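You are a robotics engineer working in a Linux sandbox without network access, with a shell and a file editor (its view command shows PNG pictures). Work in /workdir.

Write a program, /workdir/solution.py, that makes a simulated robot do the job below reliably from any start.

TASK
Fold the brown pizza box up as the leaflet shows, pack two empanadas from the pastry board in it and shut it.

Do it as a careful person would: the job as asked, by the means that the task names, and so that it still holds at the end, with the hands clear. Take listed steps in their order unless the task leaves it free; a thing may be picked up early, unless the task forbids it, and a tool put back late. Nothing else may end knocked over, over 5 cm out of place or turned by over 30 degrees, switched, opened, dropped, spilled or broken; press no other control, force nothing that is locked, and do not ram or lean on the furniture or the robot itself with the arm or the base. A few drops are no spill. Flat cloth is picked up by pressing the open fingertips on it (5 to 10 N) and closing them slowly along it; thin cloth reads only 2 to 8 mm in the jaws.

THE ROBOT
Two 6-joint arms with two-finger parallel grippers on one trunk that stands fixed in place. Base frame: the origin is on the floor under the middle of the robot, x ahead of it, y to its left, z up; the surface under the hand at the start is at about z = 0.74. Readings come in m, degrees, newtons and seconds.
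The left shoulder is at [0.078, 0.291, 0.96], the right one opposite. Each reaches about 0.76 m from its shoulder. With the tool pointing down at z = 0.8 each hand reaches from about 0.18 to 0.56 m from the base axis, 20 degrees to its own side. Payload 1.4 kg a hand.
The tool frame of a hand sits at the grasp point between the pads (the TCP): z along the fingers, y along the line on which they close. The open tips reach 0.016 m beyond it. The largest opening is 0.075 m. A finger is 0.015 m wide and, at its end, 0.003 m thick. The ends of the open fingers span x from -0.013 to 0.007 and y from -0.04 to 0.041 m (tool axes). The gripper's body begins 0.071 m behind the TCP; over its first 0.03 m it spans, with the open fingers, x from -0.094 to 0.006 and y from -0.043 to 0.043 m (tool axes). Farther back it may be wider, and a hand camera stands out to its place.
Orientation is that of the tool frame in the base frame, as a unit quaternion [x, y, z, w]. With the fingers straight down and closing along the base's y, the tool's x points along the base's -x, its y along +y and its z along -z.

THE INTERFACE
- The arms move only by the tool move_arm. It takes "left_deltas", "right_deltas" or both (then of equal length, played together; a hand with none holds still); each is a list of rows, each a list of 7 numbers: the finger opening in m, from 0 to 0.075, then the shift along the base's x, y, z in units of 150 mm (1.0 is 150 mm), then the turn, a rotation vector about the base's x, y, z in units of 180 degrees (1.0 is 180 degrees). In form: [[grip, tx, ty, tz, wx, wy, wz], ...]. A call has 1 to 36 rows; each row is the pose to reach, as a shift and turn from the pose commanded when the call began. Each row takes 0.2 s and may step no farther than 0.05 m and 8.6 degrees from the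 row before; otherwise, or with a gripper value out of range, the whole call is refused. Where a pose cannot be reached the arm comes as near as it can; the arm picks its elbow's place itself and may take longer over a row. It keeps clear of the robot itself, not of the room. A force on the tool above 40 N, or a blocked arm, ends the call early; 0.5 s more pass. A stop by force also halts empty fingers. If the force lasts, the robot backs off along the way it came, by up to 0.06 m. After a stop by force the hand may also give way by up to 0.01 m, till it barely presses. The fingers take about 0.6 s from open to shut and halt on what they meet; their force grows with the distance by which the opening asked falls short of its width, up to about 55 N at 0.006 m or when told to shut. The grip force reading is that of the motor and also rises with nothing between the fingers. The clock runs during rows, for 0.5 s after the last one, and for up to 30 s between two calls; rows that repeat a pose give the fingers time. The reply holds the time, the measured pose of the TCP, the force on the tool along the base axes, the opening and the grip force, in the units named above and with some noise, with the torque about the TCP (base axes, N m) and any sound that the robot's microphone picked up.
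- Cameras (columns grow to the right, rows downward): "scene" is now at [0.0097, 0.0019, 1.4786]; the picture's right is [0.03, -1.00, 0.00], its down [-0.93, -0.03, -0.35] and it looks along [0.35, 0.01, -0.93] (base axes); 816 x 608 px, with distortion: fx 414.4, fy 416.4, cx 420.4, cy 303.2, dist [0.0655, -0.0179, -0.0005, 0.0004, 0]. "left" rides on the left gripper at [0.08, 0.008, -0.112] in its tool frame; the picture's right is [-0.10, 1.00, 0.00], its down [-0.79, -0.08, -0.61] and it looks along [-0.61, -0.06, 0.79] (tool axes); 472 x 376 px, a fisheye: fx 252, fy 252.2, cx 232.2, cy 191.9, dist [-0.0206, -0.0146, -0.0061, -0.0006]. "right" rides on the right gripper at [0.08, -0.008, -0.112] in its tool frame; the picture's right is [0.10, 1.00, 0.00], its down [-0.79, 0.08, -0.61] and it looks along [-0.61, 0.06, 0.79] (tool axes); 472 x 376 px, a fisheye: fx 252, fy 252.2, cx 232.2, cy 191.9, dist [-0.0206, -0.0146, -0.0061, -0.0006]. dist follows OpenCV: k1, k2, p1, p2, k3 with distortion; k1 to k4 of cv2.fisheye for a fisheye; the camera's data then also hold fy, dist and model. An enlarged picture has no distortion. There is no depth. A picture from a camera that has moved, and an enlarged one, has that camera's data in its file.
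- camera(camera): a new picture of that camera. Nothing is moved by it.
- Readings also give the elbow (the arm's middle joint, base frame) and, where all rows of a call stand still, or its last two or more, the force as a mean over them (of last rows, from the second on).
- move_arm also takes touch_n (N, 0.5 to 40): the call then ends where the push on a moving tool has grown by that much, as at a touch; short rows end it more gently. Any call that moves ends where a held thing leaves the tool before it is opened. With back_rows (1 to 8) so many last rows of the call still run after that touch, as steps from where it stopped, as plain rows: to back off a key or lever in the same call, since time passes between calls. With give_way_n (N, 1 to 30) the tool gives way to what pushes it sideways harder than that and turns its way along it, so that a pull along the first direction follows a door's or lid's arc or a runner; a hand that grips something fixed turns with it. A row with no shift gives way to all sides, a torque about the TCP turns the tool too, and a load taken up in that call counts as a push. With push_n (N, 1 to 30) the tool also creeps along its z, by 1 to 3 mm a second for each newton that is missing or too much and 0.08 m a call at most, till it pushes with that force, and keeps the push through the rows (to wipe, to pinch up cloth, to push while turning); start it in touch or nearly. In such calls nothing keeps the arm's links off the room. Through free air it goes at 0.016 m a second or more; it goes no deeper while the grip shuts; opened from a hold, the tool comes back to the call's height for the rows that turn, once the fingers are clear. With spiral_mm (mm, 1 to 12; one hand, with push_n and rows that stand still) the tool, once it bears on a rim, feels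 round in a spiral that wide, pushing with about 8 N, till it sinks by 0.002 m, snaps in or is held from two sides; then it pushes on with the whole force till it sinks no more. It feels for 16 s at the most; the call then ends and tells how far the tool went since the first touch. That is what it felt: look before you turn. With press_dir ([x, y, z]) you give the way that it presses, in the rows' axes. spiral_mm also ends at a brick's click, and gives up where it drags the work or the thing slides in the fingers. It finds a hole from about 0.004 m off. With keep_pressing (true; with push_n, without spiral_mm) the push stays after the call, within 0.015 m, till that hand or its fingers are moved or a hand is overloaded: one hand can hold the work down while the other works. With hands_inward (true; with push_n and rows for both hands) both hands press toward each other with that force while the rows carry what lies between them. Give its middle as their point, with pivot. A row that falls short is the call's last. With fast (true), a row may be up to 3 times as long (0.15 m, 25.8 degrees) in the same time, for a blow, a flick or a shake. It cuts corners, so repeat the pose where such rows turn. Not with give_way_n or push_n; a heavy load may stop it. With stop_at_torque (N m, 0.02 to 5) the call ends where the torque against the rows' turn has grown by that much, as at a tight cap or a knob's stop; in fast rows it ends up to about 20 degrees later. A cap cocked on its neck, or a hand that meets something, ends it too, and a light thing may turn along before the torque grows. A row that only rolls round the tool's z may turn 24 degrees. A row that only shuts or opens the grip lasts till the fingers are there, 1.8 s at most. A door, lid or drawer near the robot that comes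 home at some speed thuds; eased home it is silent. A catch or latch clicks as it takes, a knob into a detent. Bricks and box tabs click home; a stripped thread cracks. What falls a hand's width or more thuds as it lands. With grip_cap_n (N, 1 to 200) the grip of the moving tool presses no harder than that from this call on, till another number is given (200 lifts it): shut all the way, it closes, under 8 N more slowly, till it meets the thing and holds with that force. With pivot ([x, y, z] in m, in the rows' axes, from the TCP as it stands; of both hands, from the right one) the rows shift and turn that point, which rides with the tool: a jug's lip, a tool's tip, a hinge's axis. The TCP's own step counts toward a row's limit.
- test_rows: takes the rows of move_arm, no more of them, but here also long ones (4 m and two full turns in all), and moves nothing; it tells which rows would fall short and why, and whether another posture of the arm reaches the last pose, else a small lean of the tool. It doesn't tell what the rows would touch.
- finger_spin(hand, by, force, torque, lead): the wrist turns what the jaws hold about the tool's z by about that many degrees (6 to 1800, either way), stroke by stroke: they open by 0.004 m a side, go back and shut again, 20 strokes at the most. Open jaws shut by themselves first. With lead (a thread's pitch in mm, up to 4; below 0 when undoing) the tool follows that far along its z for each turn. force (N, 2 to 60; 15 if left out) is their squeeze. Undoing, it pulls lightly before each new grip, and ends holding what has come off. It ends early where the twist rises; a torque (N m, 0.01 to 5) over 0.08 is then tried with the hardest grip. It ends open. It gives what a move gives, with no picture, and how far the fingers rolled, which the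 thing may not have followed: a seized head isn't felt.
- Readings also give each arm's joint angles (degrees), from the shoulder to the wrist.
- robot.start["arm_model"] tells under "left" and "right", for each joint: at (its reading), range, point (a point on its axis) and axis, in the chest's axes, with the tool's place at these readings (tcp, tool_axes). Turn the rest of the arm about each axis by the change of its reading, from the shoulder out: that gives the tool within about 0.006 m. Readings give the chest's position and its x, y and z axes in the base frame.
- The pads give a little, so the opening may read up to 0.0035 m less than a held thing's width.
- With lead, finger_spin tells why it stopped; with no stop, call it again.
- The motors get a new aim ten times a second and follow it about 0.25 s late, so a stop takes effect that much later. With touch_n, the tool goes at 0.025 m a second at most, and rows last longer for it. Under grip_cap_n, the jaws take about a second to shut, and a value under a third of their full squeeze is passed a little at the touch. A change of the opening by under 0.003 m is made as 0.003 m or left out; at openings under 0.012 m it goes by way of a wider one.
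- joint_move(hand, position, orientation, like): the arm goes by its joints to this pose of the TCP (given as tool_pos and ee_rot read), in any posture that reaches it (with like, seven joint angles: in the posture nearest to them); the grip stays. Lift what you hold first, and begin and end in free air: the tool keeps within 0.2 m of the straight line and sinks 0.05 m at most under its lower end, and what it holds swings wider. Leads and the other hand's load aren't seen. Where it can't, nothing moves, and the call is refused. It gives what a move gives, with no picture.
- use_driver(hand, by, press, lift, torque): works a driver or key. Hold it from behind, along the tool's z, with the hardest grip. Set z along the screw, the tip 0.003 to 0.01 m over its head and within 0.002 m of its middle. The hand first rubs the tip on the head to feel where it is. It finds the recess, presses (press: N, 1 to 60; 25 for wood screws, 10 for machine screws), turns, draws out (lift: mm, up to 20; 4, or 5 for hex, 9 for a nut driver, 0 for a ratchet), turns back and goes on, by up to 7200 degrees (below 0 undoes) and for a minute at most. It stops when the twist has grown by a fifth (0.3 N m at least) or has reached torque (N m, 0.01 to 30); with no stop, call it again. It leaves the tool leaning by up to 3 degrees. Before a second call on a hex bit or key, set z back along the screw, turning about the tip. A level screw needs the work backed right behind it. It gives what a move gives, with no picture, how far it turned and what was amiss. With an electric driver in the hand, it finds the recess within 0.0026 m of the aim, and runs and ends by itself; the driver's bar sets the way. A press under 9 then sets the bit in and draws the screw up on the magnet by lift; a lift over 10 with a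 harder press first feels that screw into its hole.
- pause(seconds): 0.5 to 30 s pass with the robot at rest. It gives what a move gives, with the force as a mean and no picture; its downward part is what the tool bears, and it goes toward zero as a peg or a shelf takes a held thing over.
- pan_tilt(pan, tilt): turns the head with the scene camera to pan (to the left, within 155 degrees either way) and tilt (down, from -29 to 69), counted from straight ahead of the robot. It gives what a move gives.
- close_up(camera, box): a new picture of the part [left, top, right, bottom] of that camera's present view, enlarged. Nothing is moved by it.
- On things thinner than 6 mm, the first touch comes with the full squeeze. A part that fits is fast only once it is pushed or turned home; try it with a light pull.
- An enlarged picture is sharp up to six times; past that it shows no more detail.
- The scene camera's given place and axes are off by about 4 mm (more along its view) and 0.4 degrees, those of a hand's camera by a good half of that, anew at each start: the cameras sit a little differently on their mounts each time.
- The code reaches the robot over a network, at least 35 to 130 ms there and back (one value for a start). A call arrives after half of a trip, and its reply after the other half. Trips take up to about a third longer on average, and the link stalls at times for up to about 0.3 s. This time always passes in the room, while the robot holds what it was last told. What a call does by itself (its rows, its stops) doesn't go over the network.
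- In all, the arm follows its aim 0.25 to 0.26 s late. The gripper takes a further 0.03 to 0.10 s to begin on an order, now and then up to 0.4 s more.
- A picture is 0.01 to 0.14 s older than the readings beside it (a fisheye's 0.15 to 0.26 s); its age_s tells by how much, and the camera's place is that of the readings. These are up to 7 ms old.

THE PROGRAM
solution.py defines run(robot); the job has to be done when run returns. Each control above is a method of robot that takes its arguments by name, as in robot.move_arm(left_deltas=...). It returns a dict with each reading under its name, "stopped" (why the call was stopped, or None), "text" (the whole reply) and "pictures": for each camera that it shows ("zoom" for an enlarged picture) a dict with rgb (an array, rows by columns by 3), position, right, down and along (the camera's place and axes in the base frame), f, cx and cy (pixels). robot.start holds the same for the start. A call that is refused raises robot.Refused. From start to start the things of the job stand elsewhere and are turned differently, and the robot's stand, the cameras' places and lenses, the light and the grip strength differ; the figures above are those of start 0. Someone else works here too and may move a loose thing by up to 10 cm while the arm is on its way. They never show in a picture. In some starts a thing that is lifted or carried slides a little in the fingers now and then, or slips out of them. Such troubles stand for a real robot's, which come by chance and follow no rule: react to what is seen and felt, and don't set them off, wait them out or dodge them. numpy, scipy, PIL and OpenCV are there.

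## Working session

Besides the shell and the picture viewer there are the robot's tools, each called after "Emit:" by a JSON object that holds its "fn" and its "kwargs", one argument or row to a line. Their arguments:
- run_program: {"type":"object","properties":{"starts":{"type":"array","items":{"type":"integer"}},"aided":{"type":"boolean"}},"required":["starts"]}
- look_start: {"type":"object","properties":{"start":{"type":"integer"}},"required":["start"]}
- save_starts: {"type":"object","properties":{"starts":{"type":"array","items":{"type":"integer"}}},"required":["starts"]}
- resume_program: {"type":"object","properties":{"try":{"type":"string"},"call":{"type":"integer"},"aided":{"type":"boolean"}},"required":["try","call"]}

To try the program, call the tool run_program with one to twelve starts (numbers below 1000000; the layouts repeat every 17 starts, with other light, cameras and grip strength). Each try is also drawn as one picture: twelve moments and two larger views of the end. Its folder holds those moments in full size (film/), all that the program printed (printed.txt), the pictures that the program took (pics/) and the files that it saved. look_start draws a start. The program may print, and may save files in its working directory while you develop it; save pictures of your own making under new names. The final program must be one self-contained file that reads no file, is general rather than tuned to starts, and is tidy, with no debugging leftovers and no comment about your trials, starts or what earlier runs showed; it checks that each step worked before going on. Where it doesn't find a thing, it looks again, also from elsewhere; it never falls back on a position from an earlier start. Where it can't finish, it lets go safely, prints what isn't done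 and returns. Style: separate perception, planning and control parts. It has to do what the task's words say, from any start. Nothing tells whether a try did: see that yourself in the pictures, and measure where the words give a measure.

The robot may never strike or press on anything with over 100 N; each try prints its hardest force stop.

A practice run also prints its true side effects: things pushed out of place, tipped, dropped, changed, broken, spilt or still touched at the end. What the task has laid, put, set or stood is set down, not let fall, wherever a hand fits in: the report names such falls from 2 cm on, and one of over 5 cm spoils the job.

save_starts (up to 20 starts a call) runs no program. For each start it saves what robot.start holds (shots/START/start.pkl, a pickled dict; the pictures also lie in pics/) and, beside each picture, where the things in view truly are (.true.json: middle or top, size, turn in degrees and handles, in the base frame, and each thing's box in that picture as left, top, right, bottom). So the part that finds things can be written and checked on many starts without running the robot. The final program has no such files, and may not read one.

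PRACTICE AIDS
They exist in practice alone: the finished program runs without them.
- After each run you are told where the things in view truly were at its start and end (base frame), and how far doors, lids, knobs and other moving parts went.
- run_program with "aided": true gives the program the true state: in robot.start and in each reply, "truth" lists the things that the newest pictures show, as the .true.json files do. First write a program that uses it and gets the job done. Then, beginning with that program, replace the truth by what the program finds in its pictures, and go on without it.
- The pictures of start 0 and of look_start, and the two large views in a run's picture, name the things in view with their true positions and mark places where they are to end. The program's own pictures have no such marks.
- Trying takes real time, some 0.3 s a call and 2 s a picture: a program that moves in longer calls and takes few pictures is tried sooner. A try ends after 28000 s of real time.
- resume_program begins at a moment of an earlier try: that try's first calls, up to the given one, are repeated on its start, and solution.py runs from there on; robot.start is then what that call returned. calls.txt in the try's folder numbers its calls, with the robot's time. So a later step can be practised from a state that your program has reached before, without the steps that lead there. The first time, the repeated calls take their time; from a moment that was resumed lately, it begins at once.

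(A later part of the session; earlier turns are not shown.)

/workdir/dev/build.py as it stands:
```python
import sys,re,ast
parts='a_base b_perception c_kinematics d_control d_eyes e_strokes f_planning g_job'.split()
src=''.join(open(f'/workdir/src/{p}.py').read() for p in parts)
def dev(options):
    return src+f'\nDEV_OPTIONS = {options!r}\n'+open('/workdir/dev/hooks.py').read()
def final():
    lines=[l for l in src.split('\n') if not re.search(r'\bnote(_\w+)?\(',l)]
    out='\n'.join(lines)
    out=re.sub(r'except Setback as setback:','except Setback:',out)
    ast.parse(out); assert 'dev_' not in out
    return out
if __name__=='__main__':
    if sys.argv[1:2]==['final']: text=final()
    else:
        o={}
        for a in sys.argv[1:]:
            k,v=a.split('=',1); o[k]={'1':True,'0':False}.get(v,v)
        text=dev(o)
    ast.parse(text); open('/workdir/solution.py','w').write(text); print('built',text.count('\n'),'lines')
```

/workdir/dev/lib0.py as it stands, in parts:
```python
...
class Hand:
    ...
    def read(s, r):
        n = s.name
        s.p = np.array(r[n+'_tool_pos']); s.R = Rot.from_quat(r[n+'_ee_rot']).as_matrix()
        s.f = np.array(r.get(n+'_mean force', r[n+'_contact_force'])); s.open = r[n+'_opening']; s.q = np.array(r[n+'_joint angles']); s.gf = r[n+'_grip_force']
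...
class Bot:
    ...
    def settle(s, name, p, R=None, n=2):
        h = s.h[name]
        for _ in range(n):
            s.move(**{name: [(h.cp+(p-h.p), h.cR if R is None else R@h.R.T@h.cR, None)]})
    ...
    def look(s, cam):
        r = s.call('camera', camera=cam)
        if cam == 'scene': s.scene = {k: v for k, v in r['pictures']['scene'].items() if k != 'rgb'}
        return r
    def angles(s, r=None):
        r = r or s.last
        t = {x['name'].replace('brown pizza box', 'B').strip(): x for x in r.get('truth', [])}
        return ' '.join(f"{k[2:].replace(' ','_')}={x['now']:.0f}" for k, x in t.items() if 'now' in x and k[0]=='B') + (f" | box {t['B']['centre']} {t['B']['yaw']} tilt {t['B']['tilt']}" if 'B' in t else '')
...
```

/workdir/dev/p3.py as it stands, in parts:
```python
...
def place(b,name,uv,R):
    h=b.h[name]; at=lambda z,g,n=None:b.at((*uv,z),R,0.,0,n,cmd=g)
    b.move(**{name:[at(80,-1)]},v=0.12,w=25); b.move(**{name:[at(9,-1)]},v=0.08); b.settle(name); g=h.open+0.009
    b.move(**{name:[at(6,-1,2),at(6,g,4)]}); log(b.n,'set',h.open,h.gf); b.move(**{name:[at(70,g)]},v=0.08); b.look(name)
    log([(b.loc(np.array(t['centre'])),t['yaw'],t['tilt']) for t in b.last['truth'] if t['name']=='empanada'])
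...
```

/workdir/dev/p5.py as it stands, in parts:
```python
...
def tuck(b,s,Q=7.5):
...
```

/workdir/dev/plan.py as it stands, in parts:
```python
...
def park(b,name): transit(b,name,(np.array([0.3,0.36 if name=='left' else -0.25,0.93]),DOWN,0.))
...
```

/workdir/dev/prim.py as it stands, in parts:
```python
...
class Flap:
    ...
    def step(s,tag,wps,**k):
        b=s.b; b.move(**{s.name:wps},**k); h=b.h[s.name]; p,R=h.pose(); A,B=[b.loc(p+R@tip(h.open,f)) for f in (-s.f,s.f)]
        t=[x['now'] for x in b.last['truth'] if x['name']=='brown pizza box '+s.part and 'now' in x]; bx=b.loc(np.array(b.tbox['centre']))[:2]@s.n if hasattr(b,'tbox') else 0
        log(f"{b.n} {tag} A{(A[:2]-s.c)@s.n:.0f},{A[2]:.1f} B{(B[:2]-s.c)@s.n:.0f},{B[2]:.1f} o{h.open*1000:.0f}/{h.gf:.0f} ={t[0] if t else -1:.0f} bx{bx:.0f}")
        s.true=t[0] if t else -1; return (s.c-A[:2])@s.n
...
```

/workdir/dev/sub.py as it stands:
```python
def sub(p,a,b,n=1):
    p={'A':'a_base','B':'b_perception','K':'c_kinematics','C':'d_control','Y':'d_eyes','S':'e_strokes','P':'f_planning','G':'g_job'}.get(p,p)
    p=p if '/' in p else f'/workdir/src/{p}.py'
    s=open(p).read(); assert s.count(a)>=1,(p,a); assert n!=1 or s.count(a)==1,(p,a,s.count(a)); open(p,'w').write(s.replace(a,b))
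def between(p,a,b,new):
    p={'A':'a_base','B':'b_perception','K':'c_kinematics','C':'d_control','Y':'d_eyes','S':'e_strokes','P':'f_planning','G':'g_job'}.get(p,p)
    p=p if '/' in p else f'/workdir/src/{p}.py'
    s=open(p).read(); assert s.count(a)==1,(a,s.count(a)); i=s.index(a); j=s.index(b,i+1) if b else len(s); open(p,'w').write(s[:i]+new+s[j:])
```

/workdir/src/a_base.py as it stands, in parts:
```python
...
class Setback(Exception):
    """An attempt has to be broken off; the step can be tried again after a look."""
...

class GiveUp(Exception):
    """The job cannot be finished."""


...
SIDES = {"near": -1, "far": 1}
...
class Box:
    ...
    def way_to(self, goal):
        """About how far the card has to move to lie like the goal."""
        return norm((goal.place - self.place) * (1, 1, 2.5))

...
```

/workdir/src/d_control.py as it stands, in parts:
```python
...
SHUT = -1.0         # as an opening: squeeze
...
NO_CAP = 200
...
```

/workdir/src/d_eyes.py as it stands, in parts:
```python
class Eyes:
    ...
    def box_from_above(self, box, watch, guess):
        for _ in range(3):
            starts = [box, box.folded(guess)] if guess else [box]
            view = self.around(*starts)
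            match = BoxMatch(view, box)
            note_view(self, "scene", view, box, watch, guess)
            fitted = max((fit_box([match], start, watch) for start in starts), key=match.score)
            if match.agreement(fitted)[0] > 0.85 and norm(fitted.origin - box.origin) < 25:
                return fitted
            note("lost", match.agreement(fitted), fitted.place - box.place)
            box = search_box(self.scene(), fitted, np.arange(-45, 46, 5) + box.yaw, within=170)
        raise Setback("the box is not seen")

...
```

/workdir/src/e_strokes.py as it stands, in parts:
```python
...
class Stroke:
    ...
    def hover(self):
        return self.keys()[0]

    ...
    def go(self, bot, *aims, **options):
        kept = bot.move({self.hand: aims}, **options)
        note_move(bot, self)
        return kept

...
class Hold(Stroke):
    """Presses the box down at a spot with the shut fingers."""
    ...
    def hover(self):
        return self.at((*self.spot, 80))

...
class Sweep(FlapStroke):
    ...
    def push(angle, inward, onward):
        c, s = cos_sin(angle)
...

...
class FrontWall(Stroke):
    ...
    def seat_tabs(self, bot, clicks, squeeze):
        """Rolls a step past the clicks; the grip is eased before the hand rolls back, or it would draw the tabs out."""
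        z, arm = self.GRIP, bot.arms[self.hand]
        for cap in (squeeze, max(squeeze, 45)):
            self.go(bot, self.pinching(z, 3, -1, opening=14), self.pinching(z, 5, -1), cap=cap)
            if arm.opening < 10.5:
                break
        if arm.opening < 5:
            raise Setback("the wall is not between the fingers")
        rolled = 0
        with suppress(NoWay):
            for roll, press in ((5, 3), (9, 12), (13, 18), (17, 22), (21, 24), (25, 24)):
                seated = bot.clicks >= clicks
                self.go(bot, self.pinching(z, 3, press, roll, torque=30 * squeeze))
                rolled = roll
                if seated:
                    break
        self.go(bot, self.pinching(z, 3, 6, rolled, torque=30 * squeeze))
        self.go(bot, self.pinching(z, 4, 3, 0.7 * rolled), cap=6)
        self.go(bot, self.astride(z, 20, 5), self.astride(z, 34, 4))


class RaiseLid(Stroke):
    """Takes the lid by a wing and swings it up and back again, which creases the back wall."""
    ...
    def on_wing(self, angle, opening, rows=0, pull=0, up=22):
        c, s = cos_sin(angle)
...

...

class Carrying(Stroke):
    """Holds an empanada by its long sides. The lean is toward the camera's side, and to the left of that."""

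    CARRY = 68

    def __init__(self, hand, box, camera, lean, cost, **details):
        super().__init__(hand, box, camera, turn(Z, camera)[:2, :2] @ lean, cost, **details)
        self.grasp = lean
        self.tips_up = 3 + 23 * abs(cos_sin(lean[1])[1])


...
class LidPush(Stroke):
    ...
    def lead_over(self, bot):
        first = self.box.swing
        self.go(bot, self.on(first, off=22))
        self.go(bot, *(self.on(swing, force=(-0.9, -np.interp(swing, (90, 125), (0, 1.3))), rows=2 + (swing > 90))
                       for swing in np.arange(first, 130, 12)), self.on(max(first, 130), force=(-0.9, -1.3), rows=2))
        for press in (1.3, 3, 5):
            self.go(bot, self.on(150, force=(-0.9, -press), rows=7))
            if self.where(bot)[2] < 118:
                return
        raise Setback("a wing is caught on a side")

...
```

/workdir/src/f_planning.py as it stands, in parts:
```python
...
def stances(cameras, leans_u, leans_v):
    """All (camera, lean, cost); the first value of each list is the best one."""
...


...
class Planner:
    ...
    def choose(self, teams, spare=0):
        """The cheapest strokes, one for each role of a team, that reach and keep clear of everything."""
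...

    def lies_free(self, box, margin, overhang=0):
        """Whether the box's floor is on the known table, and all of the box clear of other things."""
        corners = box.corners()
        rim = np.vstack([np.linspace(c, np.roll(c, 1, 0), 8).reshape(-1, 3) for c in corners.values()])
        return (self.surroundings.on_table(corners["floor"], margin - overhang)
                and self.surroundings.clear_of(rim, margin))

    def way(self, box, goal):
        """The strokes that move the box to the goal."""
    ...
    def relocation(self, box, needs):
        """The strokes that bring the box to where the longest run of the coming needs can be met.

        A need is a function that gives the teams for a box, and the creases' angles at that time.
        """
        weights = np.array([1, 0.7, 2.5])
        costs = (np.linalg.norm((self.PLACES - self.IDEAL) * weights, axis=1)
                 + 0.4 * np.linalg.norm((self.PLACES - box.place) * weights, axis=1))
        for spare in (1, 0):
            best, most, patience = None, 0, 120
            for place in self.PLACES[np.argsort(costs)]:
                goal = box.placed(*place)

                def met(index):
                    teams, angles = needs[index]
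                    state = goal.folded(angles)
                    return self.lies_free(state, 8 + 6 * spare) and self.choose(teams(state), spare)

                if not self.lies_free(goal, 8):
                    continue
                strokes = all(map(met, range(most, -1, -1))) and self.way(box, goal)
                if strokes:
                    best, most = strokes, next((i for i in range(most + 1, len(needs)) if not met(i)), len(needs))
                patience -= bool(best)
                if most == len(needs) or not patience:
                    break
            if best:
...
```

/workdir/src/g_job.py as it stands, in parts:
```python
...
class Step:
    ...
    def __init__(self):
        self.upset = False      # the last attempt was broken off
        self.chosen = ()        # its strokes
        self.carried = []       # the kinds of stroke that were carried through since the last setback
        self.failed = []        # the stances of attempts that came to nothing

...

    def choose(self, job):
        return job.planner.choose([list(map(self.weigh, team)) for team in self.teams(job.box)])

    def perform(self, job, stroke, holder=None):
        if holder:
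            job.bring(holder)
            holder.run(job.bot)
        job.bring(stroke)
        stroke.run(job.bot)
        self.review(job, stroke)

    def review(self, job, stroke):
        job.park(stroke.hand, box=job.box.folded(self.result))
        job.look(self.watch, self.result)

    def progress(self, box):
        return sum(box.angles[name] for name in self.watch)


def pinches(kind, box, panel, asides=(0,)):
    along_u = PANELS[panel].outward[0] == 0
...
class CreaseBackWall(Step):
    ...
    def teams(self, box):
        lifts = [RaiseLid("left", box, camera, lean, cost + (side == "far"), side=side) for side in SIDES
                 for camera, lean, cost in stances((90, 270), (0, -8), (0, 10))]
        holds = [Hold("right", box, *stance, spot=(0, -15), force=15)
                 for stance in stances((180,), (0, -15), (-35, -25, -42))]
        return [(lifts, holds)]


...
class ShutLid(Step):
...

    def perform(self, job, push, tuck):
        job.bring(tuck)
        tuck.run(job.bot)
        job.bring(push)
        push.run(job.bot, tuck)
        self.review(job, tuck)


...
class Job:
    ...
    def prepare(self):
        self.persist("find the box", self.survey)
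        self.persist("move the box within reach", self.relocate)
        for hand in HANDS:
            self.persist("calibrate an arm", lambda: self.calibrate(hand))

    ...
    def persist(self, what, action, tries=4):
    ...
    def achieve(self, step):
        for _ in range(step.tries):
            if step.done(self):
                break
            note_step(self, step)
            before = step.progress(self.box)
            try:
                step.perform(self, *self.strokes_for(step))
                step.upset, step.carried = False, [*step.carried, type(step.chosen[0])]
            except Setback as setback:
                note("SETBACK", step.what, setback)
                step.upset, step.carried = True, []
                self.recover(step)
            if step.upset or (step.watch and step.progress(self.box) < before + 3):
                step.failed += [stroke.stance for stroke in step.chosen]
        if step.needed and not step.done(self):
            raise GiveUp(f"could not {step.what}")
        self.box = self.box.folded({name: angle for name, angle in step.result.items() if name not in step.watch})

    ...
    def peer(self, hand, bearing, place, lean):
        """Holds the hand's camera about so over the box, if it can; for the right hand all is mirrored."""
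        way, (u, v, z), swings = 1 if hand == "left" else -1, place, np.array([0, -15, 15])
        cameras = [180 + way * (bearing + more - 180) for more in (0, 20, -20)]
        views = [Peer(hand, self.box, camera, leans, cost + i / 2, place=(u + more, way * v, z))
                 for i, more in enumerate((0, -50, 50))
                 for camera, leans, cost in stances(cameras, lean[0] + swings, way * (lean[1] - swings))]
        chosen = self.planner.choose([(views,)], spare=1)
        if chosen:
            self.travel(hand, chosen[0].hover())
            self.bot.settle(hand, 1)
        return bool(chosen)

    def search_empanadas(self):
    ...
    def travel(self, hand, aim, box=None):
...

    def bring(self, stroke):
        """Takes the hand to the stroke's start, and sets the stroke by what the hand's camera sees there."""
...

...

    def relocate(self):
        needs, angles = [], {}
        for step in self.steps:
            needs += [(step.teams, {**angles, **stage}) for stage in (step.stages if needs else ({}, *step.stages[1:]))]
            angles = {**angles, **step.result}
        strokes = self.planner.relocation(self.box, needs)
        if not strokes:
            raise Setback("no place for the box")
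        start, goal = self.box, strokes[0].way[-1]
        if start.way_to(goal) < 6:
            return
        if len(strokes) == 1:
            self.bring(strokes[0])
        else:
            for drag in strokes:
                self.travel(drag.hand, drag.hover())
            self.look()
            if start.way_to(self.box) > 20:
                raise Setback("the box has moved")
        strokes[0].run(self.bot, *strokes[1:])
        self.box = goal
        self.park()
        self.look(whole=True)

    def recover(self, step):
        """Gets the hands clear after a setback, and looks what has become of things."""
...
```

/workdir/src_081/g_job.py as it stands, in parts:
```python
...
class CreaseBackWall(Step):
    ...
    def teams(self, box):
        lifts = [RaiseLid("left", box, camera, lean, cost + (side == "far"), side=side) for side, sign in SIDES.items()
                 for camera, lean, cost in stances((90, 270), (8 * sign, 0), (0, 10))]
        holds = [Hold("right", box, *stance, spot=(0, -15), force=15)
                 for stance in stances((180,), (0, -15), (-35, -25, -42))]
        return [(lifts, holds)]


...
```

```bash
cd /workdir; cp -r src src_097; python3 - <<'E'
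exec(open('/workdir/dev/sub.py').read())
sub('P','''        for spare in (1, 0):
            best, most, patience = None, 0, 120''','''        for spare, overhang, shortest in ((1, 0, 10), (0, 25, 10), (0, 25, 0)):
            best, most, patience = None, 0, 120''')
sub('P','''self.lies_free(state, 8 + 6 * spare) and''','''self.lies_free(state, 8 + 6 * spare, overhang) and''')
sub('P','''                if not self.lies_free(goal, 8):''','''                if box.way_to(goal) < shortest or not self.lies_free(goal, 8, overhang):''')
sub('P','def lies_free(self, box, margin, overhang=0):','def lies_free(self, box, margin, overhang):')
sub('G','''        if start.way_to(goal) < 6:
            return
''','')
sub('G','''        self.box = goal
        self.park()
        self.look(whole=True)
''','''        self.box = goal
        self.park()
        self.look(whole=True)
        return self.box.way_to(goal) < 20
''')
sub('G','''        self.persist("move the box within reach", self.relocate)
''','''        for _ in range(3):
            if self.persist("move the box within reach", self.relocate):
                break
''')
sub('G','''    def relocate(self):
''','''    def relocate(self):
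        """Moves the box to where the coming steps can be done; False if it ends well off that place."""
''')
sub('G','''        if chosen:
            self.travel(hand, chosen[0].hover())
            self.bot.settle(hand, 1)
        return bool(chosen)
''','''        with suppress(NoWay):
            if chosen:
                self.travel(hand, chosen[0].hover())
                self.bot.settle(hand, 1)
                return True
        return False
''')
between('G','''        lifts = [RaiseLid("left"''','''        return [(lifts, holds)]''','''        lifts = [RaiseLid("left", box, camera, lean, cost + (side == "far"), side=side) for side, sign in SIDES.items()
                 for camera, lean, cost in stances((90,), (-1.5 * sign,), (0, 7))]
        holds = [Hold("right", box, *stance, spot=spot, force=15) for spot in ((0, -18), (18, -15))
                 for stance in stances((180, 215), (0, -15), (-25, -35))]
''')
sub('S','''class Carrying(Stroke):''','''class SetWing(RaiseLid):
    """Pinches a wing of the raised lid with leaning fingers, which leaves it bent that way."""

    def keys(self):
        aim = replace(self.on_wing(self.box.angles["back wall"] + 0.7 * self.box.angles["lid"], 40), box=None)
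        return [replace(aim, tcp=aim.tcp + 70 * Z), aim]

    def run(self, bot):
        above, aim = self.keys()
        self.go(bot, aim, speed=80)
        self.go(bot, replace(aim, opening=SHUT, rows=10), cap=7)
        self.go(bot, replace(aim, rows=6), above, cap=NO_CAP)


class Carrying(Stroke):''')
sub('S','''raise Setback("a wing is caught on a side")''','''raise WingCaught("a wing is caught on a side")''')
sub('A','''class GiveUp(Exception):''','''class WingCaught(Setback):
    """The lid does not go down."""


class GiveUp(Exception):''')
sub('G','''    def perform(self, job, push, tuck):
        job.bring(tuck)
        tuck.run(job.bot)
        job.bring(push)
        push.run(job.bot, tuck)
''','''    def choose(self, job):
        if isinstance(self.upset, WingCaught):
            for side, sign in SIDES.items():
                self.bend_in(job, side, sign)
        return super().choose(job)

    def bend_in(self, job, side, sign):
        nips = [SetWing("left", job.box, *stance, side=side) for stance in stances((90,), (-8 * sign,), (0, -10, 10))]
        for nip in job.planner.choose([(nips,)]) or ():
            job.bring(nip)
            nip.run(job.bot)
            job.park(height=self.headroom)
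            job.look(self.watch)

    def perform(self, job, push, tuck):
        job.bring(tuck)
        tuck.run(job.bot)
        job.bring(push)
        push.run(job.bot, tuck)
''')
sub('G','''        self.upset = False      # the last attempt was broken off''','''        self.upset = None       # what broke the last attempt off''')
sub('G','''step.upset, step.carried = False, [''','''step.upset, step.carried = None, [''')
sub('G','''step.upset, step.carried = True, []''','''step.upset, step.carried = setback, []''')
E
cat dev/hooks.py
```

```text
# ================================ DEV HOOKS ================================
import pickle as _pickle, time as _time, os as _os, traceback as _tb
np.set_printoptions(precision=1, suppress=True, linewidth=200)
DEV = dict(truth=False, stop=None, resume=None, views=True)
DEV.update(DEV_OPTIONS)
_S = dict(n=0, clock=0.0, truth={}, tbox=None, cpu=_time.process_time(), things=[], offset=None)
_NAMES = {"left side": "near side", "right side": "far side", "left front ear": "near front ear", "right front ear": "far front ear",
          "left back ear": "near back ear", "right back ear": "far back ear", "left lid wing": "near wing", "right lid wing": "far wing",
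          "lid flap": "flap"}
_SHORT = {"near side": "NS", "far side": "FS", "near front ear": "NFE", "far front ear": "FFE", "near back ear": "NBE", "far back ear": "FBE",
          "near wing": "NW", "far wing": "FW", "flap": "FL", "front wall": "W", "wall top": "WT", "inner wall": "IW", "back wall": "BW", "lid": "L"}


def note(*a):
    with open("log.txt", "a") as f:
        print(_S["n"], f"{_S['clock']:.0f}s", " ".join(map(str, a)).replace("array", "").replace("np.float64", ""), file=f)


def _take_truth(reply):
    _S["clock"] = reply.get("clock", _S["clock"])
    fresh = {}
    for t in reply.get("truth", []) or []:
        name = t["name"].replace("brown pizza box", "").strip()
        if t["name"] == "brown pizza box":
            _S["tbox"] = np.array([1000 * t["centre"][0], 1000 * t["centre"][1], t["yaw"], t.get("tilt", 0)])
        elif "now" in t and t["name"].startswith("brown pizza box"):
            fresh[_NAMES.get(name, name)] = t["now"]
    if reply.get("truth"):
        _S["truth"].update(fresh)
        _S["fresh"] = fresh
        _S["things"] = [t for t in reply["truth"] if not t["name"].startswith("brown pizza box")]


_call = Bot.call


def _dev_call(self, name, **arguments):
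    cpu = _time.process_time() - _S["cpu"]
    if cpu > 4:
        note(f"cpu {cpu:.1f}")
    reply = _call(self, name, **arguments)
    _S["n"] += 1
    _take_truth(reply)
    for line in reply["text"].splitlines():
        if line.startswith("heard") or "short" in line:
            note("TEXT", line[:200])
    _S["cpu"] = _time.process_time()
    return reply


Bot.call = _dev_call


def _angles(angles):
    return " ".join(f"{_SHORT[k]}={v:.0f}" for k, v in sorted(angles.items()) if k in _SHORT and abs(v) > 0.45)


def _place():
    return "" if _S["tbox"] is None else f"|{_S['tbox'][0]:.0f},{_S['tbox'][1]:.0f},{_S['tbox'][2]:.0f}" + (f" tilt{_S['tbox'][3]}" if _S["tbox"][3] else "")


def note_move(bot, stroke):
    arm = bot.arms[stroke.hand]
    aim, pose = arm.aim, arm.pose
    note("  ", type(stroke).__name__, stroke.hand[0], "tip", stroke.box.local(pose.tcp + pose.axes @ TIP), "goal",
         np.round(stroke.box.local(aim.tcp + aim.axes @ TIP)).astype(int), "F", np.round(aim.wrench[:3] @ stroke.box.axes).astype(int),
         f"R{arm.force:.0f} o{arm.opening:.0f}" + (f" roll{np.degrees(np.arcsin(-pose.axes[:, 2] @ stroke.box.axes[:, 1])):.0f}" if isinstance(stroke, FrontWall) else ""), _angles({k: v for k, v in _S.get("fresh", {}).items() if abs(v - _S.get("shown", {}).get(k, 0)) > 0.6}), _place())
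    _S["shown"] = {**_S.get("shown", {}), **{k: v for k, v in _S.get("fresh", {}).items() if abs(v - _S.get("shown", {}).get(k, 0)) > 0.6}}


class _Pickler(_pickle.Pickler):
    def persistent_id(self, obj):
        if isinstance(obj, type) and globals().get(obj.__name__) is obj:
            return obj.__name__
        if obj is not None and obj is _S.get("robot"):
            return "ROBOT"


class _Unpickler(_pickle.Unpickler):
    def persistent_load(self, name):
        return _S.get("robot") if name == "ROBOT" else globals()[name]


def _dump(obj, path):
    with open(path, "wb") as f:
        _Pickler(f, 4).dump(obj)


def _load(path):
    with open(path, "rb") as f:
        return _Unpickler(f).load()


class _Stop(BaseException):
    pass


def note_step(job, step):
    _S["job"] = job
    note("STEP", step.what, "box", job.box.place, _angles(job.box.angles), "TRUE", _angles(_S["truth"]), _place())
    if DEV["views"]:
        _dump((job, {k: v for k, v in _S.items() if k not in ("robot", "job")}), f"ck_{_S['n']}.pkl")
    if DEV["stop"] and DEV["stop"] in step.what:
        raise _Stop()


def note_look(job, tag, box, watch):
    fresh = _S.get("fresh", {})
    errors = " ".join(f"{_SHORT[k]}:{box.angles[k]:.0f}/{fresh[k]:.0f}" + "!" * int(abs(box.angles[k] - fresh[k]) > 5) if k in fresh else f"{_SHORT[k]}:{box.angles[k]:.0f}/?"
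                      for k in (watch or {}))
    note(tag.upper(), box.place, errors, "" if _S["tbox"] is None else f"err{box.place - _S['tbox'][:3]}")
    if DEV["truth"] and (tag == "look" or watch):
        box.angles.update({k: v for k, v in _S["truth"].items() if k in (watch or {})})
        box._frames = None


def note_view(eyes, tag, view, box, watch=None, guess=None):
    if DEV["views"]:
        v = copy.copy(view)
        v.rgb, v.hidden = cv2.imencode('.png', view.rgb, [cv2.IMWRITE_PNG_COMPRESSION, 1])[1], (np.packbits(view.hidden), view.hidden.shape)
        _os.makedirs("views", exist_ok=True)
        _dump(dict(tag=tag, view=v, box=box, watch=watch, guess=guess, truth=dict(_S["truth"]), fresh=dict(_S.get("fresh", {})), tbox=_S["tbox"],
                   things=_S["things"], n=_S["n"]), f"views/{_S['n']:03d}.pkl")


def note_tuck(stroke):
    job = _S.get("job")
    if job and DEV["views"]:
        note_view(job.eyes, "tuck", job.eyes.hand("right"), stroke.box.folded({"back wall": 90, "lid": 66}), {}, {})


def note_food(found):
    true = [(np.round(1000 * np.array(t["centre"])), round(t["yaw"] % 180)) for t in _S["things"] if t["name"] == "empanada"]
    note("empanadas", [(e.middle, e.foot, round(e.yaw)) for e in found], "TRUE", true)


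Stroke.__repr__ = lambda self: f"{type(self).__name__}({self.hand}, {self.camera:.0f}, {self.lean})"
_relocate = Job.relocate


def _dev_relocate(self):
    if DEV["stop"] == "relocate":
        _dump((self, {k: v for k, v in _S.items() if k not in ("robot", "job")}), f"ck_{_S['n']}.pkl")
        raise _Stop()
    return _relocate(self)


Job.relocate = _dev_relocate
_run = run


def run(robot):
    _S["robot"] = robot
    _take_truth(robot.start)
    try:
        if DEV["resume"]:
            job, state = _load(DEV["resume"])
            _S.update(state)
            fresh = Job.__new__(Job)
            if DEV.get("steps", True):
                names = [s.what for s in job.steps]
                job.steps = [s for s in make_steps() if s.what in names]
            for arm in job.bot.arms.values():
                arm.read(robot.start)
            exec(DEV.get("do", ""), globals(), dict(job=job))
            try:
                job.work()
            except GiveUp as reason:
                note("GAVE UP", reason)
                print("gave up", reason)
        else:
            _run(robot)
        note("END", "TRUE", _angles(_S["truth"]), _place())
    except _Stop:
        note("STOPPED")
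    except Exception:
        note("CRASH", _tb.format_exc())
        print("CRASH", _tb.format_exc()[-400:])
```

```bash
sleep 200; cat /tmp/d1.txt; pgrep -f dry2; tail -n 3 /tmp/dry/*_1/log.txt | grep -c END
```

```text
start 14 1 moves 4 startpic calls 681 pics 107 robot 912s cpu 93s
start 0 1 moves 5 whole calls 699 pics 112 robot 922s cpu 132s
    313 448s CLOSE 542 -10 Straighten(left, 90, [14.  0.])
    323 465s CLOSE 542 -10 Straighten(right, 235, [-14. -15.])
start 2 1 moves 2 whole calls 659 pics 98 robot 862s cpu 33s
start 4 1 moves 3 whole calls 671 pics 103 robot 876s cpu 55s
start 6 1 moves 3 whole calls 671 pics 102 robot 912s cpu 38s
start 8 1 moves 2 whole calls 657 pics 98 robot 874s cpu 40s
start 10 1 moves 5 whole calls 693 pics 112 robot 929s cpu 82s
    93 148s CLOSE 190 -11 FirstLift(left, 90, [0. 0.])
    123 178s CLOSE 190 -11 Sweep(left, 90, [ 6. 30.])
start 12 1 moves 3 startpic calls 671 pics 103 robot 877s cpu 64s
start 16 1 moves 3 whole calls 675 pics 103 robot 899s cpu 50s
17
```

```bash
cd /workdir; python3 dev/build.py truth=0; df -h /workdir | tail -1; du -sh runs
```

```text
built 2935 lines
/dev/vda        252G  6.0G   76G   8% /
4.5G	runs
```

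Emit:
{"fn": "run_program", "kwargs": {
  "starts": [78,79,80,82,85,72,73,74,76,83,84,70],
  "aided": true
}}

```text
start 78: the program ran to its end; ended at 1421 s after 1084 calls; force stops 0; side effects: empanada was dropped, not set down; empanada was let fall 5 cm into its place; picture: runs/098_start78/film.png
truly, at the start (base frame, m): brown pizza box middle [0.322, 0.086, 0.741], turned 1.0 degrees; empanada middle [0.257, -0.207, 0.769], turned 95.0 degrees; brown pizza box inside top [0.322, 0.087, 0.743], turned 1.0 degrees; empanada middle [0.348, -0.188, 0.769], turned 107.0 degrees; brown pizza box back wall middle [0.32, 0.184, 0.741], turned to -0.0 degrees (shut 90.0, open 0.0); brown pizza box left side middle [0.219, 0.083, 0.741], turned to 0.0 degrees (shut 90.0, open 0.0); brown pizza box left back ear middle [0.217, 0.181, 0.741], turned to 0.0 degrees (shut 90.0, open 0.0); brown pizza box right side middle [0.425, 0.088, 0.741], turned to 0.0 degrees (shut 90.0, open 0.0); pastry board middle [0.302, -0.197, 0.747], turned 102.0 degrees; brown pizza box right back ear middle [0.423, 0.186, 0.741], turned to 0.0 degrees (shut 90.0, open 0.0); brown pizza box front wall middle [0.325, -0.013, 0.741], turned to -0.0 degrees (shut 90.0, open 0.0); brown pizza box lid middle [0.317, 0.277, 0.741], turned to 0.0 degrees (shut 90.0, open 0.0); brown pizza box inner wall middle [0.326, -0.062, 0.741], turned to 0.0 degrees (shut 90.0, open 0.0); brown pizza box wall top middle [0.325, -0.037, 0.741], turned to -0.0 degrees (shut 90.0, open 0.0); brown pizza box left lid wing middle [0.224, 0.277, 0.741], turned to 0.0 degrees (shut 90.0, open 0.0); brown pizza box left front ear middle [0.222, -0.017, 0.741], turned to -0.0 degrees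 (shut 90.0, open 0.0)
truly, at the end (base frame, m): brown pizza box middle [0.386, 0.087, 0.741], turned -9.0 degrees; brown pizza box inside top [0.386, 0.088, 0.743], turned -9.0 degrees; new sieve middle [0.31, -0.41, 0.786], turned -90.0 degrees; ring nut middle [0.21, -0.44, 0.75], turned 180.0 degrees; rusty sieve middle [0.42, -0.33, 0.786], turned -90.0 degrees; pastry board middle [0.302, -0.197, 0.747], turned 102.0 degrees; brown pizza box left back ear middle [0.341, 0.168, 0.763], turned to 89.4 degrees (shut 90.0, open 0.0); scrap tray middle [0.31, -0.75, 0.755], turned -90.0 degrees; brown pizza box back wall middle [0.398, 0.163, 0.763], turned to 87.3 degrees (shut 90.0, open 0.0); brown pizza box left lid wing middle [0.311, 0.103, 0.765], turned to 90.9 degrees (shut 90.0, open 0.0); brown pizza box left side middle [0.306, 0.099, 0.763], turned to 90.2 degrees (shut 90.0, open 0.0); leaflet middle [0.658, -0.398, 0.873], turned -84.0 degrees; brown pizza box lid middle [0.387, 0.094, 0.781], turned to 95.3 degrees (shut 90.0, open 0.0)
truly, parts that move: brown pizza box back wall turns from 90 (shut) to 0 (open) degrees: -0 at the start, -0.3 to 90.6 on the way, 87.3 at the end; brown pizza box left side turns from 90 (shut) to 0 (open) degrees: 0 at the start, 0 to 160 on the way, 90.2 at the end; brown pizza box left back ear turns from 90 (shut) to 0 (open) degrees: 0 at the start, -75.4 to 172 on the way, 89.4 at the end; brown pizza box right side turns from 90 (shut) to 0 (open) degrees: 0 at the start, 0 to 148 on the way, 89.6 at the end; brown pizza box right back ear turns from 90 (shut) to 0 (open) degrees: 0 at the start, -32.1 to 167 on the way, 89.3 at the end; brown pizza box front wall turns from 90 (shut) to 0 (open) degrees: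 -0 at the start, -0.1 to 90.7 on the way, 89.3 at the end; brown pizza box lid turns from 90 (shut) to 0 (open) degrees: 0 at the start, -0.2 to 95.3 on the way, 95.3 at the end; brown pizza box inner wall turns from 90 (shut) to 0 (open) degrees: 0 at the start, -0.4 to 107.4 on the way, 92.1 at the end
Gave up: could not shut the lid. Not done: shut the lid.

start 79: the program ran to its end; ended at 1351 s after 1046 calls; force stops 0; side effects: none; picture: runs/098_start79/film.png
truly, at the start (base frame, m): brown pizza box middle [0.399, 0.126, 0.741], turned 29.0 degrees; empanada middle [0.435, -0.274, 0.769], turned 57.0 degrees; brown pizza box inside top [0.399, 0.128, 0.743], turned 29.0 degrees; empanada middle [0.362, -0.216, 0.769], turned 45.0 degrees; brown pizza box back wall middle [0.351, 0.212, 0.741], turned to -0.0 degrees (shut 90.0, open 0.0); brown pizza box left back ear middle [0.262, 0.161, 0.741], turned to 0.0 degrees (shut 90.0, open 0.0); brown pizza box left side middle [0.31, 0.076, 0.741], turned to 0.0 degrees (shut 90.0, open 0.0); pastry board middle [0.398, -0.245, 0.747], turned 52.0 degrees; brown pizza box right back ear middle [0.441, 0.262, 0.741], turned to 0.0 degrees (shut 90.0, open 0.0); brown pizza box right side middle [0.489, 0.177, 0.741], turned to 0.0 degrees (shut 90.0, open 0.0); brown pizza box lid middle [0.305, 0.293, 0.741], turned to -0.0 degrees (shut 90.0, open 0.0); brown pizza box front wall middle [0.448, 0.041, 0.741], turned to -0.0 degrees (shut 90.0, open 0.0); brown pizza box left lid wing middle [0.223, 0.249, 0.741], turned to 0.0 degrees (shut 90.0, open 0.0); brown pizza box left front ear middle [0.359, -0.012, 0.741], turned to -0.0 degrees (shut 90.0, open 0.0); brown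 pizza box wall top middle [0.46, 0.019, 0.741], turned to -0.0 degrees (shut 90.0, open 0.0); brown pizza box right lid wing middle [0.385, 0.341, 0.741], turned to 0.0 degrees (shut 90.0, open 0.0)
truly, at the end (base frame, m): brown pizza box middle [0.45, 0.058, 0.741], turned -4.0 degrees; empanada middle [0.481, 0.055, 0.758], turned 86.0 degrees; brown pizza box inside top [0.45, 0.06, 0.743], turned -4.0 degrees; empanada middle [0.417, 0.063, 0.758], turned 84.0 degrees; new sieve middle [0.41, -0.51, 0.786], turned -90.0 degrees; ring nut middle [0.31, -0.54, 0.75], turned 180.0 degrees; rusty sieve middle [0.52, -0.43, 0.786], turned -90.0 degrees; pastry board middle [0.398, -0.245, 0.747], turned 52.0 degrees; brown pizza box left back ear middle [0.398, 0.135, 0.763], turned to 89.5 degrees (shut 90.0, open 0.0); brown pizza box back wall middle [0.455, 0.135, 0.763], turned to 87.2 degrees (shut 90.0, open 0.0)
truly, parts that move: brown pizza box back wall turns from 90 (shut) to 0 (open) degrees: -0 at the start, -0.2 to 90.6 on the way, 87.2 at the end; brown pizza box left back ear turns from 90 (shut) to 0 (open) degrees: 0 at the start, -46.8 to 172 on the way, 89.5 at the end; brown pizza box left side turns from 90 (shut) to 0 (open) degrees: 0 at the start, 0 to 152.1 on the way, 89.7 at the end; brown pizza box right back ear turns from 90 (shut) to 0 (open) degrees: 0 at the start, -33.5 to 166.8 on the way, 89.3 at the end; brown pizza box right side turns from 90 (shut) to 0 (open) degrees: 0 at the start, 0 to 148.3 on the way, 89.7 at the end; brown pizza box lid turns from 90 (shut) to 0 (open) degrees: -0 at the start, -2.4 to 95.4 on the way, 95.4 at the end; brown pizza box front wall turns from 90 (shut) to 0 (open) degrees: -0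 at the start, -0.1 to 91.1 on the way, 89.4 at the end; brown pizza box left lid wing turns from 90 (shut) to 0 (open) degrees: 0 at the start, 0 to 172 on the way, 90.6 at the end

start 80: the program ran to its end; ended at 1511 s after 1076 calls; force stops 0; side effects: none; picture: runs/098_start80/film.png
truly, at the start (base frame, m): brown pizza box middle [0.333, 0.183, 0.741], turned -6.0 degrees; empanada middle [0.339, -0.156, 0.769], turned 23.0 degrees; brown pizza box inside top [0.333, 0.185, 0.743], turned -6.0 degrees; empanada middle [0.386, -0.237, 0.769], turned 35.0 degrees; new sieve middle [0.36, -0.46, 0.786], turned -90.0 degrees; brown pizza box front wall middle [0.324, 0.086, 0.741], turned to -0.0 degrees (shut 90.0, open 0.0); brown pizza box right side middle [0.436, 0.173, 0.741], turned to 0.0 degrees (shut 90.0, open 0.0); brown pizza box wall top middle [0.321, 0.061, 0.741], turned to -0.0 degrees (shut 90.0, open 0.0); ring nut middle [0.26, -0.49, 0.75], turned 180.0 degrees; brown pizza box right front ear middle [0.426, 0.074, 0.741], turned to -0.0 degrees (shut 90.0, open 0.0); brown pizza box back wall middle [0.343, 0.281, 0.741], turned to -0.0 degrees (shut 90.0, open 0.0); brown pizza box inner wall middle [0.319, 0.036, 0.741], turned to 0.0 degrees (shut 90.0, open 0.0); brown pizza box left side middle [0.23, 0.193, 0.741], turned to 0.0 degrees (shut 90.0, open 0.0); brown pizza box right back ear middle [0.445, 0.271, 0.741], turned to 0.0 degrees (shut 90.0, open 0.0); brown pizza box left front ear middle [0.221, 0.093, 0.741], turned to -0.0 degrees (shut 90.0, open 0.0); brown pizza box left back ear middle [0.24, 0.29, 0.741], turned to 0.0 degrees (shut 90.0, open 0.0)
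truly, at the end (base frame, m): brown pizza box middle [0.393, 0.145, 0.741], turned -6.0 degrees; empanada middle [0.421, 0.135, 0.758], turned 86.0 degrees; brown pizza box inside top [0.393, 0.146, 0.743], turned -6.0 degrees; empanada middle [0.358, 0.146, 0.758], turned 85.0 degrees; new sieve middle [0.36, -0.46, 0.786], turned -90.0 degrees; ring nut middle [0.26, -0.49, 0.75], turned 180.0 degrees; rusty sieve middle [0.47, -0.38, 0.786], turned -90.0 degrees; brown pizza box left back ear middle [0.343, 0.224, 0.763], turned to 89.4 degrees (shut 90.0, open 0.0); brown pizza box back wall middle [0.401, 0.222, 0.763], turned to 87.2 degrees (shut 90.0, open 0.0); pastry board middle [0.363, -0.196, 0.747], turned 30.0 degrees; brown pizza box left lid wing middle [0.317, 0.157, 0.766], turned to 90.9 degrees (shut 90.0, open 0.0); brown pizza box left side middle [0.312, 0.153, 0.763], turned to 90.2 degrees (shut 90.0, open 0.0); brown pizza box right back ear middle [0.457, 0.212, 0.763], turned to 89.3 degrees (shut 90.0, open 0.0); brown pizza box lid middle [0.393, 0.152, 0.783], turned to 94.1 degrees (shut 90.0, open 0.0); scrap tray middle [0.36, -0.8, 0.755], turned -90.0 degrees; brown pizza box right lid wing middle [0.469, 0.141, 0.766], turned to 91.9 degrees (shut 90.0, open 0.0)
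truly, parts that move: brown pizza box front wall turns from 90 (shut) to 0 (open) degrees: -0 at the start, -0.1 to 91.4 on the way, 89.3 at the end; brown pizza box right side turns from 90 (shut) to 0 (open) degrees: 0 at the start, 0 to 154.9 on the way, 89.6 at the end; brown pizza box wall top turns from 90 (shut) to 0 (open) degrees: -0 at the start, -0.2 to 97.8 on the way, 84.4 at the end; brown pizza box right front ear turns from 90 (shut) to 0 (open) degrees: -0 at the start, -56.4 to 172 on the way, 89.5 at the end; brown pizza box back wall turns from 90 (shut) to 0 (open) degrees: -0 at the start, -0.1 to 90.6 on the way, 87.2 at the end; brown pizza box inner wall turns from 90 (shut) to 0 (open) degrees: 0 at the start, -0.2 to 109 on the way, 94.6 at the end; brown pizza box left side turns from 90 (shut) to 0 (open) degrees: 0 at the start, 0 to 160.2 on the way, 90.2 at the end; brown pizza box right back ear turns from 90 (shut) to 0 (open) degrees: 0 at the start, -56.3 to 172 on the way, 89.3 at the end

start 82: the program ran to its end; ended at 1423 s after 1052 calls; force stops 0; side effects: none; picture: runs/098_start82/film.png
truly, at the start (base frame, m): brown pizza box middle [0.478, 0.168, 0.741], turned -5.0 degrees; empanada middle [0.427, -0.139, 0.769], turned 91.0 degrees; brown pizza box inside top [0.478, 0.17, 0.743], turned -5.0 degrees; empanada middle [0.519, -0.126, 0.769], turned 103.0 degrees; ring nut middle [0.41, -0.49, 0.75], turned 180.0 degrees; brown pizza box left lid wing middle [0.403, 0.37, 0.741], turned to 0.0 degrees (shut 90.0, open 0.0); new sieve middle [0.51, -0.46, 0.786], turned -90.0 degrees; brown pizza box left back ear middle [0.384, 0.275, 0.741], turned to 0.0 degrees (shut 90.0,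 open 0.0); brown pizza box lid flap middle [0.503, 0.447, 0.741], turned to 0.0 degrees (shut 90.0, open 0.0); brown pizza box lid middle [0.495, 0.359, 0.741], turned to 0.0 degrees (shut 90.0, open 0.0); brown pizza box back wall middle [0.487, 0.266, 0.741], turned to -0.0 degrees (shut 90.0, open 0.0); brown pizza box left side middle [0.375, 0.178, 0.741], turned to 0.0 degrees (shut 90.0, open 0.0); rusty sieve middle [0.62, -0.38, 0.786], turned -90.0 degrees; brown pizza box right lid wing middle [0.588, 0.353, 0.741], turned to 0.0 degrees (shut 90.0, open 0.0); pastry board middle [0.473, -0.133, 0.747], turned 98.0 degrees
truly, at the end (base frame, m): brown pizza box middle [0.442, 0.071, 0.741], turned -8.0 degrees; empanada middle [0.47, 0.065, 0.758], turned 85.0 degrees; brown pizza box inside top [0.442, 0.072, 0.743], turned -8.0 degrees; empanada middle [0.409, 0.075, 0.758], turned 87.0 degrees; ring nut middle [0.41, -0.49, 0.75], turned 180.0 degrees; new sieve middle [0.51, -0.46, 0.786], turned -90.0 degrees; brown pizza box left back ear middle [0.396, 0.151, 0.763], turned to 90.5 degrees (shut 90.0, open 0.0); brown pizza box back wall middle [0.453, 0.147, 0.763], turned to 87.9 degrees (shut 90.0, open 0.0); rusty sieve middle [0.62, -0.38, 0.786], turned -90.0 degrees; brown pizza box left lid wing middle [0.367, 0.086, 0.765], turned to 90.6 degrees (shut 90.0, open 0.0); brown pizza box left side middle [0.361, 0.082, 0.763], turned to 89.6 degrees (shut 90.0, open 0.0)
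truly, parts that move: brown pizza box left lid wing turns from 90 (shut) to 0 (open) degrees: 0 at the start, 0 to 172 on the way, 90.6 at the end; brown pizza box left back ear turns from 90 (shut) to 0 (open) degrees: 0 at the start, -36.8 to 172 on the way, 90.5 at the end; brown pizza box lid flap turns from 90 (shut) to 0 (open) degrees: 0 at the start, 0 to 108.2 on the way, 85 at the end; brown pizza box lid turns from 90 (shut) to 0 (open) degrees: 0 at the start, -2.6 to 94.7 on the way, 94.7 at the end; brown pizza box back wall turns from 90 (shut) to 0 (open) degrees: -0 at the start, -0.5 to 90.6 on the way, 87.9 at the end; brown pizza box left side turns from 90 (shut) to 0 (open) degrees: 0 at the start, 0 to 149.4 on the way, 89.6 at the end; brown pizza box right lid wing turns from 90 (shut) to 0 (open) degrees: 0 at the start, 0 to 172 on the way, 92.2 at the end; brown pizza box right back ear turns from 90 (shut) to 0 (open) degrees: 0 at the start, -34.3 to 171.9 on the way, 89.4 at the end

start 85: the program ran to its end; ended at 1612 s after 1159 calls; force stops 0; side effects: none; picture: runs/098_start85/film.png
truly, at the start (base frame, m): brown pizza box middle [0.261, 0.141, 0.741], turned -39.0 degrees; empanada middle [0.296, -0.126, 0.769], turned -121.0 degrees; brown pizza box inside top [0.262, 0.142, 0.743], turned -39.0 degrees; empanada middle [0.372, -0.18, 0.769], turned -133.0 degrees; pastry board middle [0.334, -0.153, 0.747], turned -126.0 degrees; brown pizza box right side middle [0.342, 0.076, 0.741], turned to 0.0 degrees (shut 90.0, open 0.0); brown pizza box right back ear middle [0.403, 0.152, 0.741], turned to 0.0 degrees (shut 90.0, open 0.0); brown pizza box back wall middle [0.323, 0.217, 0.741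], turned to -0.0 degrees (shut 90.0, open 0.0); brown pizza box right front ear middle [0.279, -0.002, 0.741], turned to -0.0 degrees (shut 90.0, open 0.0); brown pizza box front wall middle [0.2, 0.064, 0.741], turned to -0.0 degrees (shut 90.0, open 0.0); brown pizza box wall top middle [0.184, 0.045, 0.741], turned to 0.0 degrees (shut 90.0, open 0.0); brown pizza box left side middle [0.181, 0.205, 0.741], turned to 0.0 degrees (shut 90.0, open 0.0); brown pizza box inner wall middle [0.169, 0.026, 0.741], turned to 0.0 degrees (shut 90.0, open 0.0); rusty sieve middle [0.42, -0.33, 0.786], turned -90.0 degrees; brown pizza box left back ear middle [0.242, 0.281, 0.741], turned to 0.0 degrees (shut 90.0, open 0.0); brown pizza box right lid wing middle [0.456, 0.233, 0.741], turned to 0.0 degrees (shut 90.0, open 0.0)
truly, at the end (base frame, m): brown pizza box middle [0.379, 0.068, 0.741], turned 0.0 degrees; empanada middle [0.405, 0.072, 0.758], turned -95.0 degrees; brown pizza box inside top [0.379, 0.07, 0.743], turned 0.0 degrees; empanada middle [0.345, 0.071, 0.758], turned -91.0 degrees; new sieve middle [0.31, -0.41, 0.786], turned -90.0 degrees; ring nut middle [0.21, -0.44, 0.75], turned 180.0 degrees; rusty sieve middle [0.42, -0.33, 0.786], turned -90.0 degrees; brown pizza box left back ear middle [0.322, 0.142, 0.763], turned to 89.3 degrees (shut 90.0, open 0.0); scrap tray middle [0.31, -0.75, 0.755], turned -90.0 degrees; pastry board middle [0.334, -0.153, 0.747], turned -126.0 degrees; brown pizza box back wall middle [0.379, 0.146, 0.763], turned to 87.3 degrees (shut 90.0, open 0.0); brown pizza box right back ear middle [0.437, 0.142, 0.763], turned to 89.4 degrees (shut 90.0, open 0.0); leaflet middle [0.658, -0.398, 0.873], turned -84.0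 degrees; brown pizza box left lid wing middle [0.302, 0.074, 0.765], turned to 89.6 degrees (shut 90.0, open 0.0); brown pizza box left side middle [0.298, 0.069, 0.763], turned to 89.8 degrees (shut 90.0, open 0.0); brown pizza box lid middle [0.379, 0.075, 0.781], turned to 95.4 degrees (shut 90.0, open 0.0)
truly, parts that move: brown pizza box right side turns from 90 (shut) to 0 (open) degrees: 0 at the start, 0 to 149.5 on the way, 89.6 at the end; brown pizza box right back ear turns from 90 (shut) to 0 (open) degrees: 0 at the start, -38.1 to 172 on the way, 89.4 at the end; brown pizza box back wall turns from 90 (shut) to 0 (open) degrees: -0 at the start, -0.7 to 90.6 on the way, 87.3 at the end; brown pizza box right front ear turns from 90 (shut) to 0 (open) degrees: -0 at the start, -38.1 to 167.2 on the way, 89.5 at the end; brown pizza box front wall turns from 90 (shut) to 0 (open) degrees: -0 at the start, -0.2 to 91 on the way, 89.3 at the end; brown pizza box wall top turns from 90 (shut) to 0 (open) degrees: 0 at the start, 0 to 97.7 on the way, 86.7 at the end; brown pizza box left side turns from 90 (shut) to 0 (open) degrees: 0 at the start, 0 to 153.9 on the way, 89.8 at the end; brown pizza box inner wall turns from 90 (shut) to 0 (open) degrees: 0 at the start, 0 to 108.3 on the way, 92.3 at the end

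start 72: the program ran to its end; ended at 1413 s after 1128 calls; force stops 2, the hardest at 40 N; side effects: none; picture: runs/098_start72/film.png
truly, at the start (base frame, m): brown pizza box middle [0.274, 0.017, 0.741], turned -13.0 degrees; empanada middle [0.252, -0.275, 0.769], turned -106.0 degrees; brown pizza box inside top [0.274, 0.019, 0.743], turned -13.0 degrees; empanada middle [0.339, -0.309, 0.769], turned -118.0 degrees; pastry board middle [0.295, -0.292, 0.747], turned -111.0 degrees; rusty sieve middle [0.42, -0.48, 0.786], turned -90.0 degrees; brown pizza box lid flap middle [0.336, 0.29, 0.741], turned to 0.0 degrees (shut 90.0, open 0.0); brown pizza box left lid wing middle [0.226, 0.227, 0.741], turned to 0.0 degrees (shut 90.0, open 0.0); brown pizza box lid middle [0.316, 0.204, 0.741], turned to 0.0 degrees (shut 90.0, open 0.0); new sieve middle [0.31, -0.56, 0.786], turned -90.0 degrees; brown pizza box right lid wing middle [0.408, 0.186, 0.741], turned to 0.0 degrees (shut 90.0, open 0.0); brown pizza box right front ear middle [0.352, -0.104, 0.741], turned to -0.0 degrees (shut 90.0, open 0.0); brown pizza box inner wall middle [0.241, -0.127, 0.741], turned to 0.0 degrees (shut 90.0, open 0.0); brown pizza box wall top middle [0.247, -0.103, 0.741], turned to -0.0 degrees (shut 90.0, open 0.0); brown pizza box back wall middle [0.296, 0.113, 0.741], turned to -0.0 degrees (shut 90.0, open 0.0); brown pizza box left back ear middle [0.195, 0.135, 0.741], turned to 0.0 degrees (shut 90.0, open 0.0)
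truly, at the end (base frame, m): brown pizza box middle [0.395, 0.091, 0.741], turned 1.0 degrees; empanada middle [0.423, 0.084, 0.758], turned -89.0 degrees; brown pizza box inside top [0.395, 0.093, 0.743], turned 1.0 degrees; empanada middle [0.364, 0.089, 0.758], turned -87.0 degrees; new sieve middle [0.31, -0.56, 0.786], turned -90.0 degrees; rusty sieve middle [0.42, -0.48, 0.786], turned -90.0 degrees; ring nut middle [0.21, -0.59, 0.75], turned 180.0 degrees; pastry board middle [0.295, -0.292, 0.747], turned -111.0 degrees; brown pizza box left back ear middle [0.336, 0.163, 0.763], turned to 89.4 degrees (shut 90.0, open 0.0); brown pizza box back wall middle [0.393, 0.169, 0.763], turned to 87.4 degrees (shut 90.0, open 0.0); brown pizza box right back ear middle [0.45, 0.166, 0.763], turned to 89.3 degrees (shut 90.0, open 0.0); brown pizza box left lid wing middle [0.318, 0.094, 0.765], turned to 90.8 degrees (shut 90.0, open 0.0); brown pizza box left side middle [0.314, 0.089, 0.763], turned to 90.8 degrees (shut 90.0, open 0.0); brown pizza box lid middle [0.395, 0.098, 0.781], turned to 95.2 degrees (shut 90.0, open 0.0); leaflet middle [0.658, -0.548, 0.873], turned -84.0 degrees
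truly, parts that move: brown pizza box lid flap turns from 90 (shut) to 0 (open) degrees: 0 at the start, 0 to 108.4 on the way, 84.3 at the end; brown pizza box left lid wing turns from 90 (shut) to 0 (open) degrees: 0 at the start, 0 to 172 on the way, 90.8 at the end; brown pizza box lid turns from 90 (shut) to 0 (open) degrees: 0 at the start, -1 to 95.2 on the way, 95.2 at the end; brown pizza box right lid wing turns from 90 (shut) to 0 (open) degrees: 0 at the start, 0 to 172 on the way, 89.1 at the end; brown pizza box right front ear turns from 90 (shut) to 0 (open) degrees: -0 at the start, -33.3 to 170.4 on the way, 89.5 at the end; brown pizza box inner wall turns from 90 (shut) to 0 (open) degrees: 0 at the start, -0.2 to 109.5 on the way, 95 at the end; brown pizza box wall top turns from 90 (shut) to 0 (open) degrees: -0 at the start, -0 to 98.3 on the way, 84 at the end; brown pizza box back wall turns from 90 (shut) to 0 (open) degrees: -0 at the start, -0.4 to 90.6 on the way, 87.4 at the end

start 73: the program ran to its end; ended at 1352 s after 1094 calls; force stops 0; side effects: none; picture: runs/098_start73/film.png
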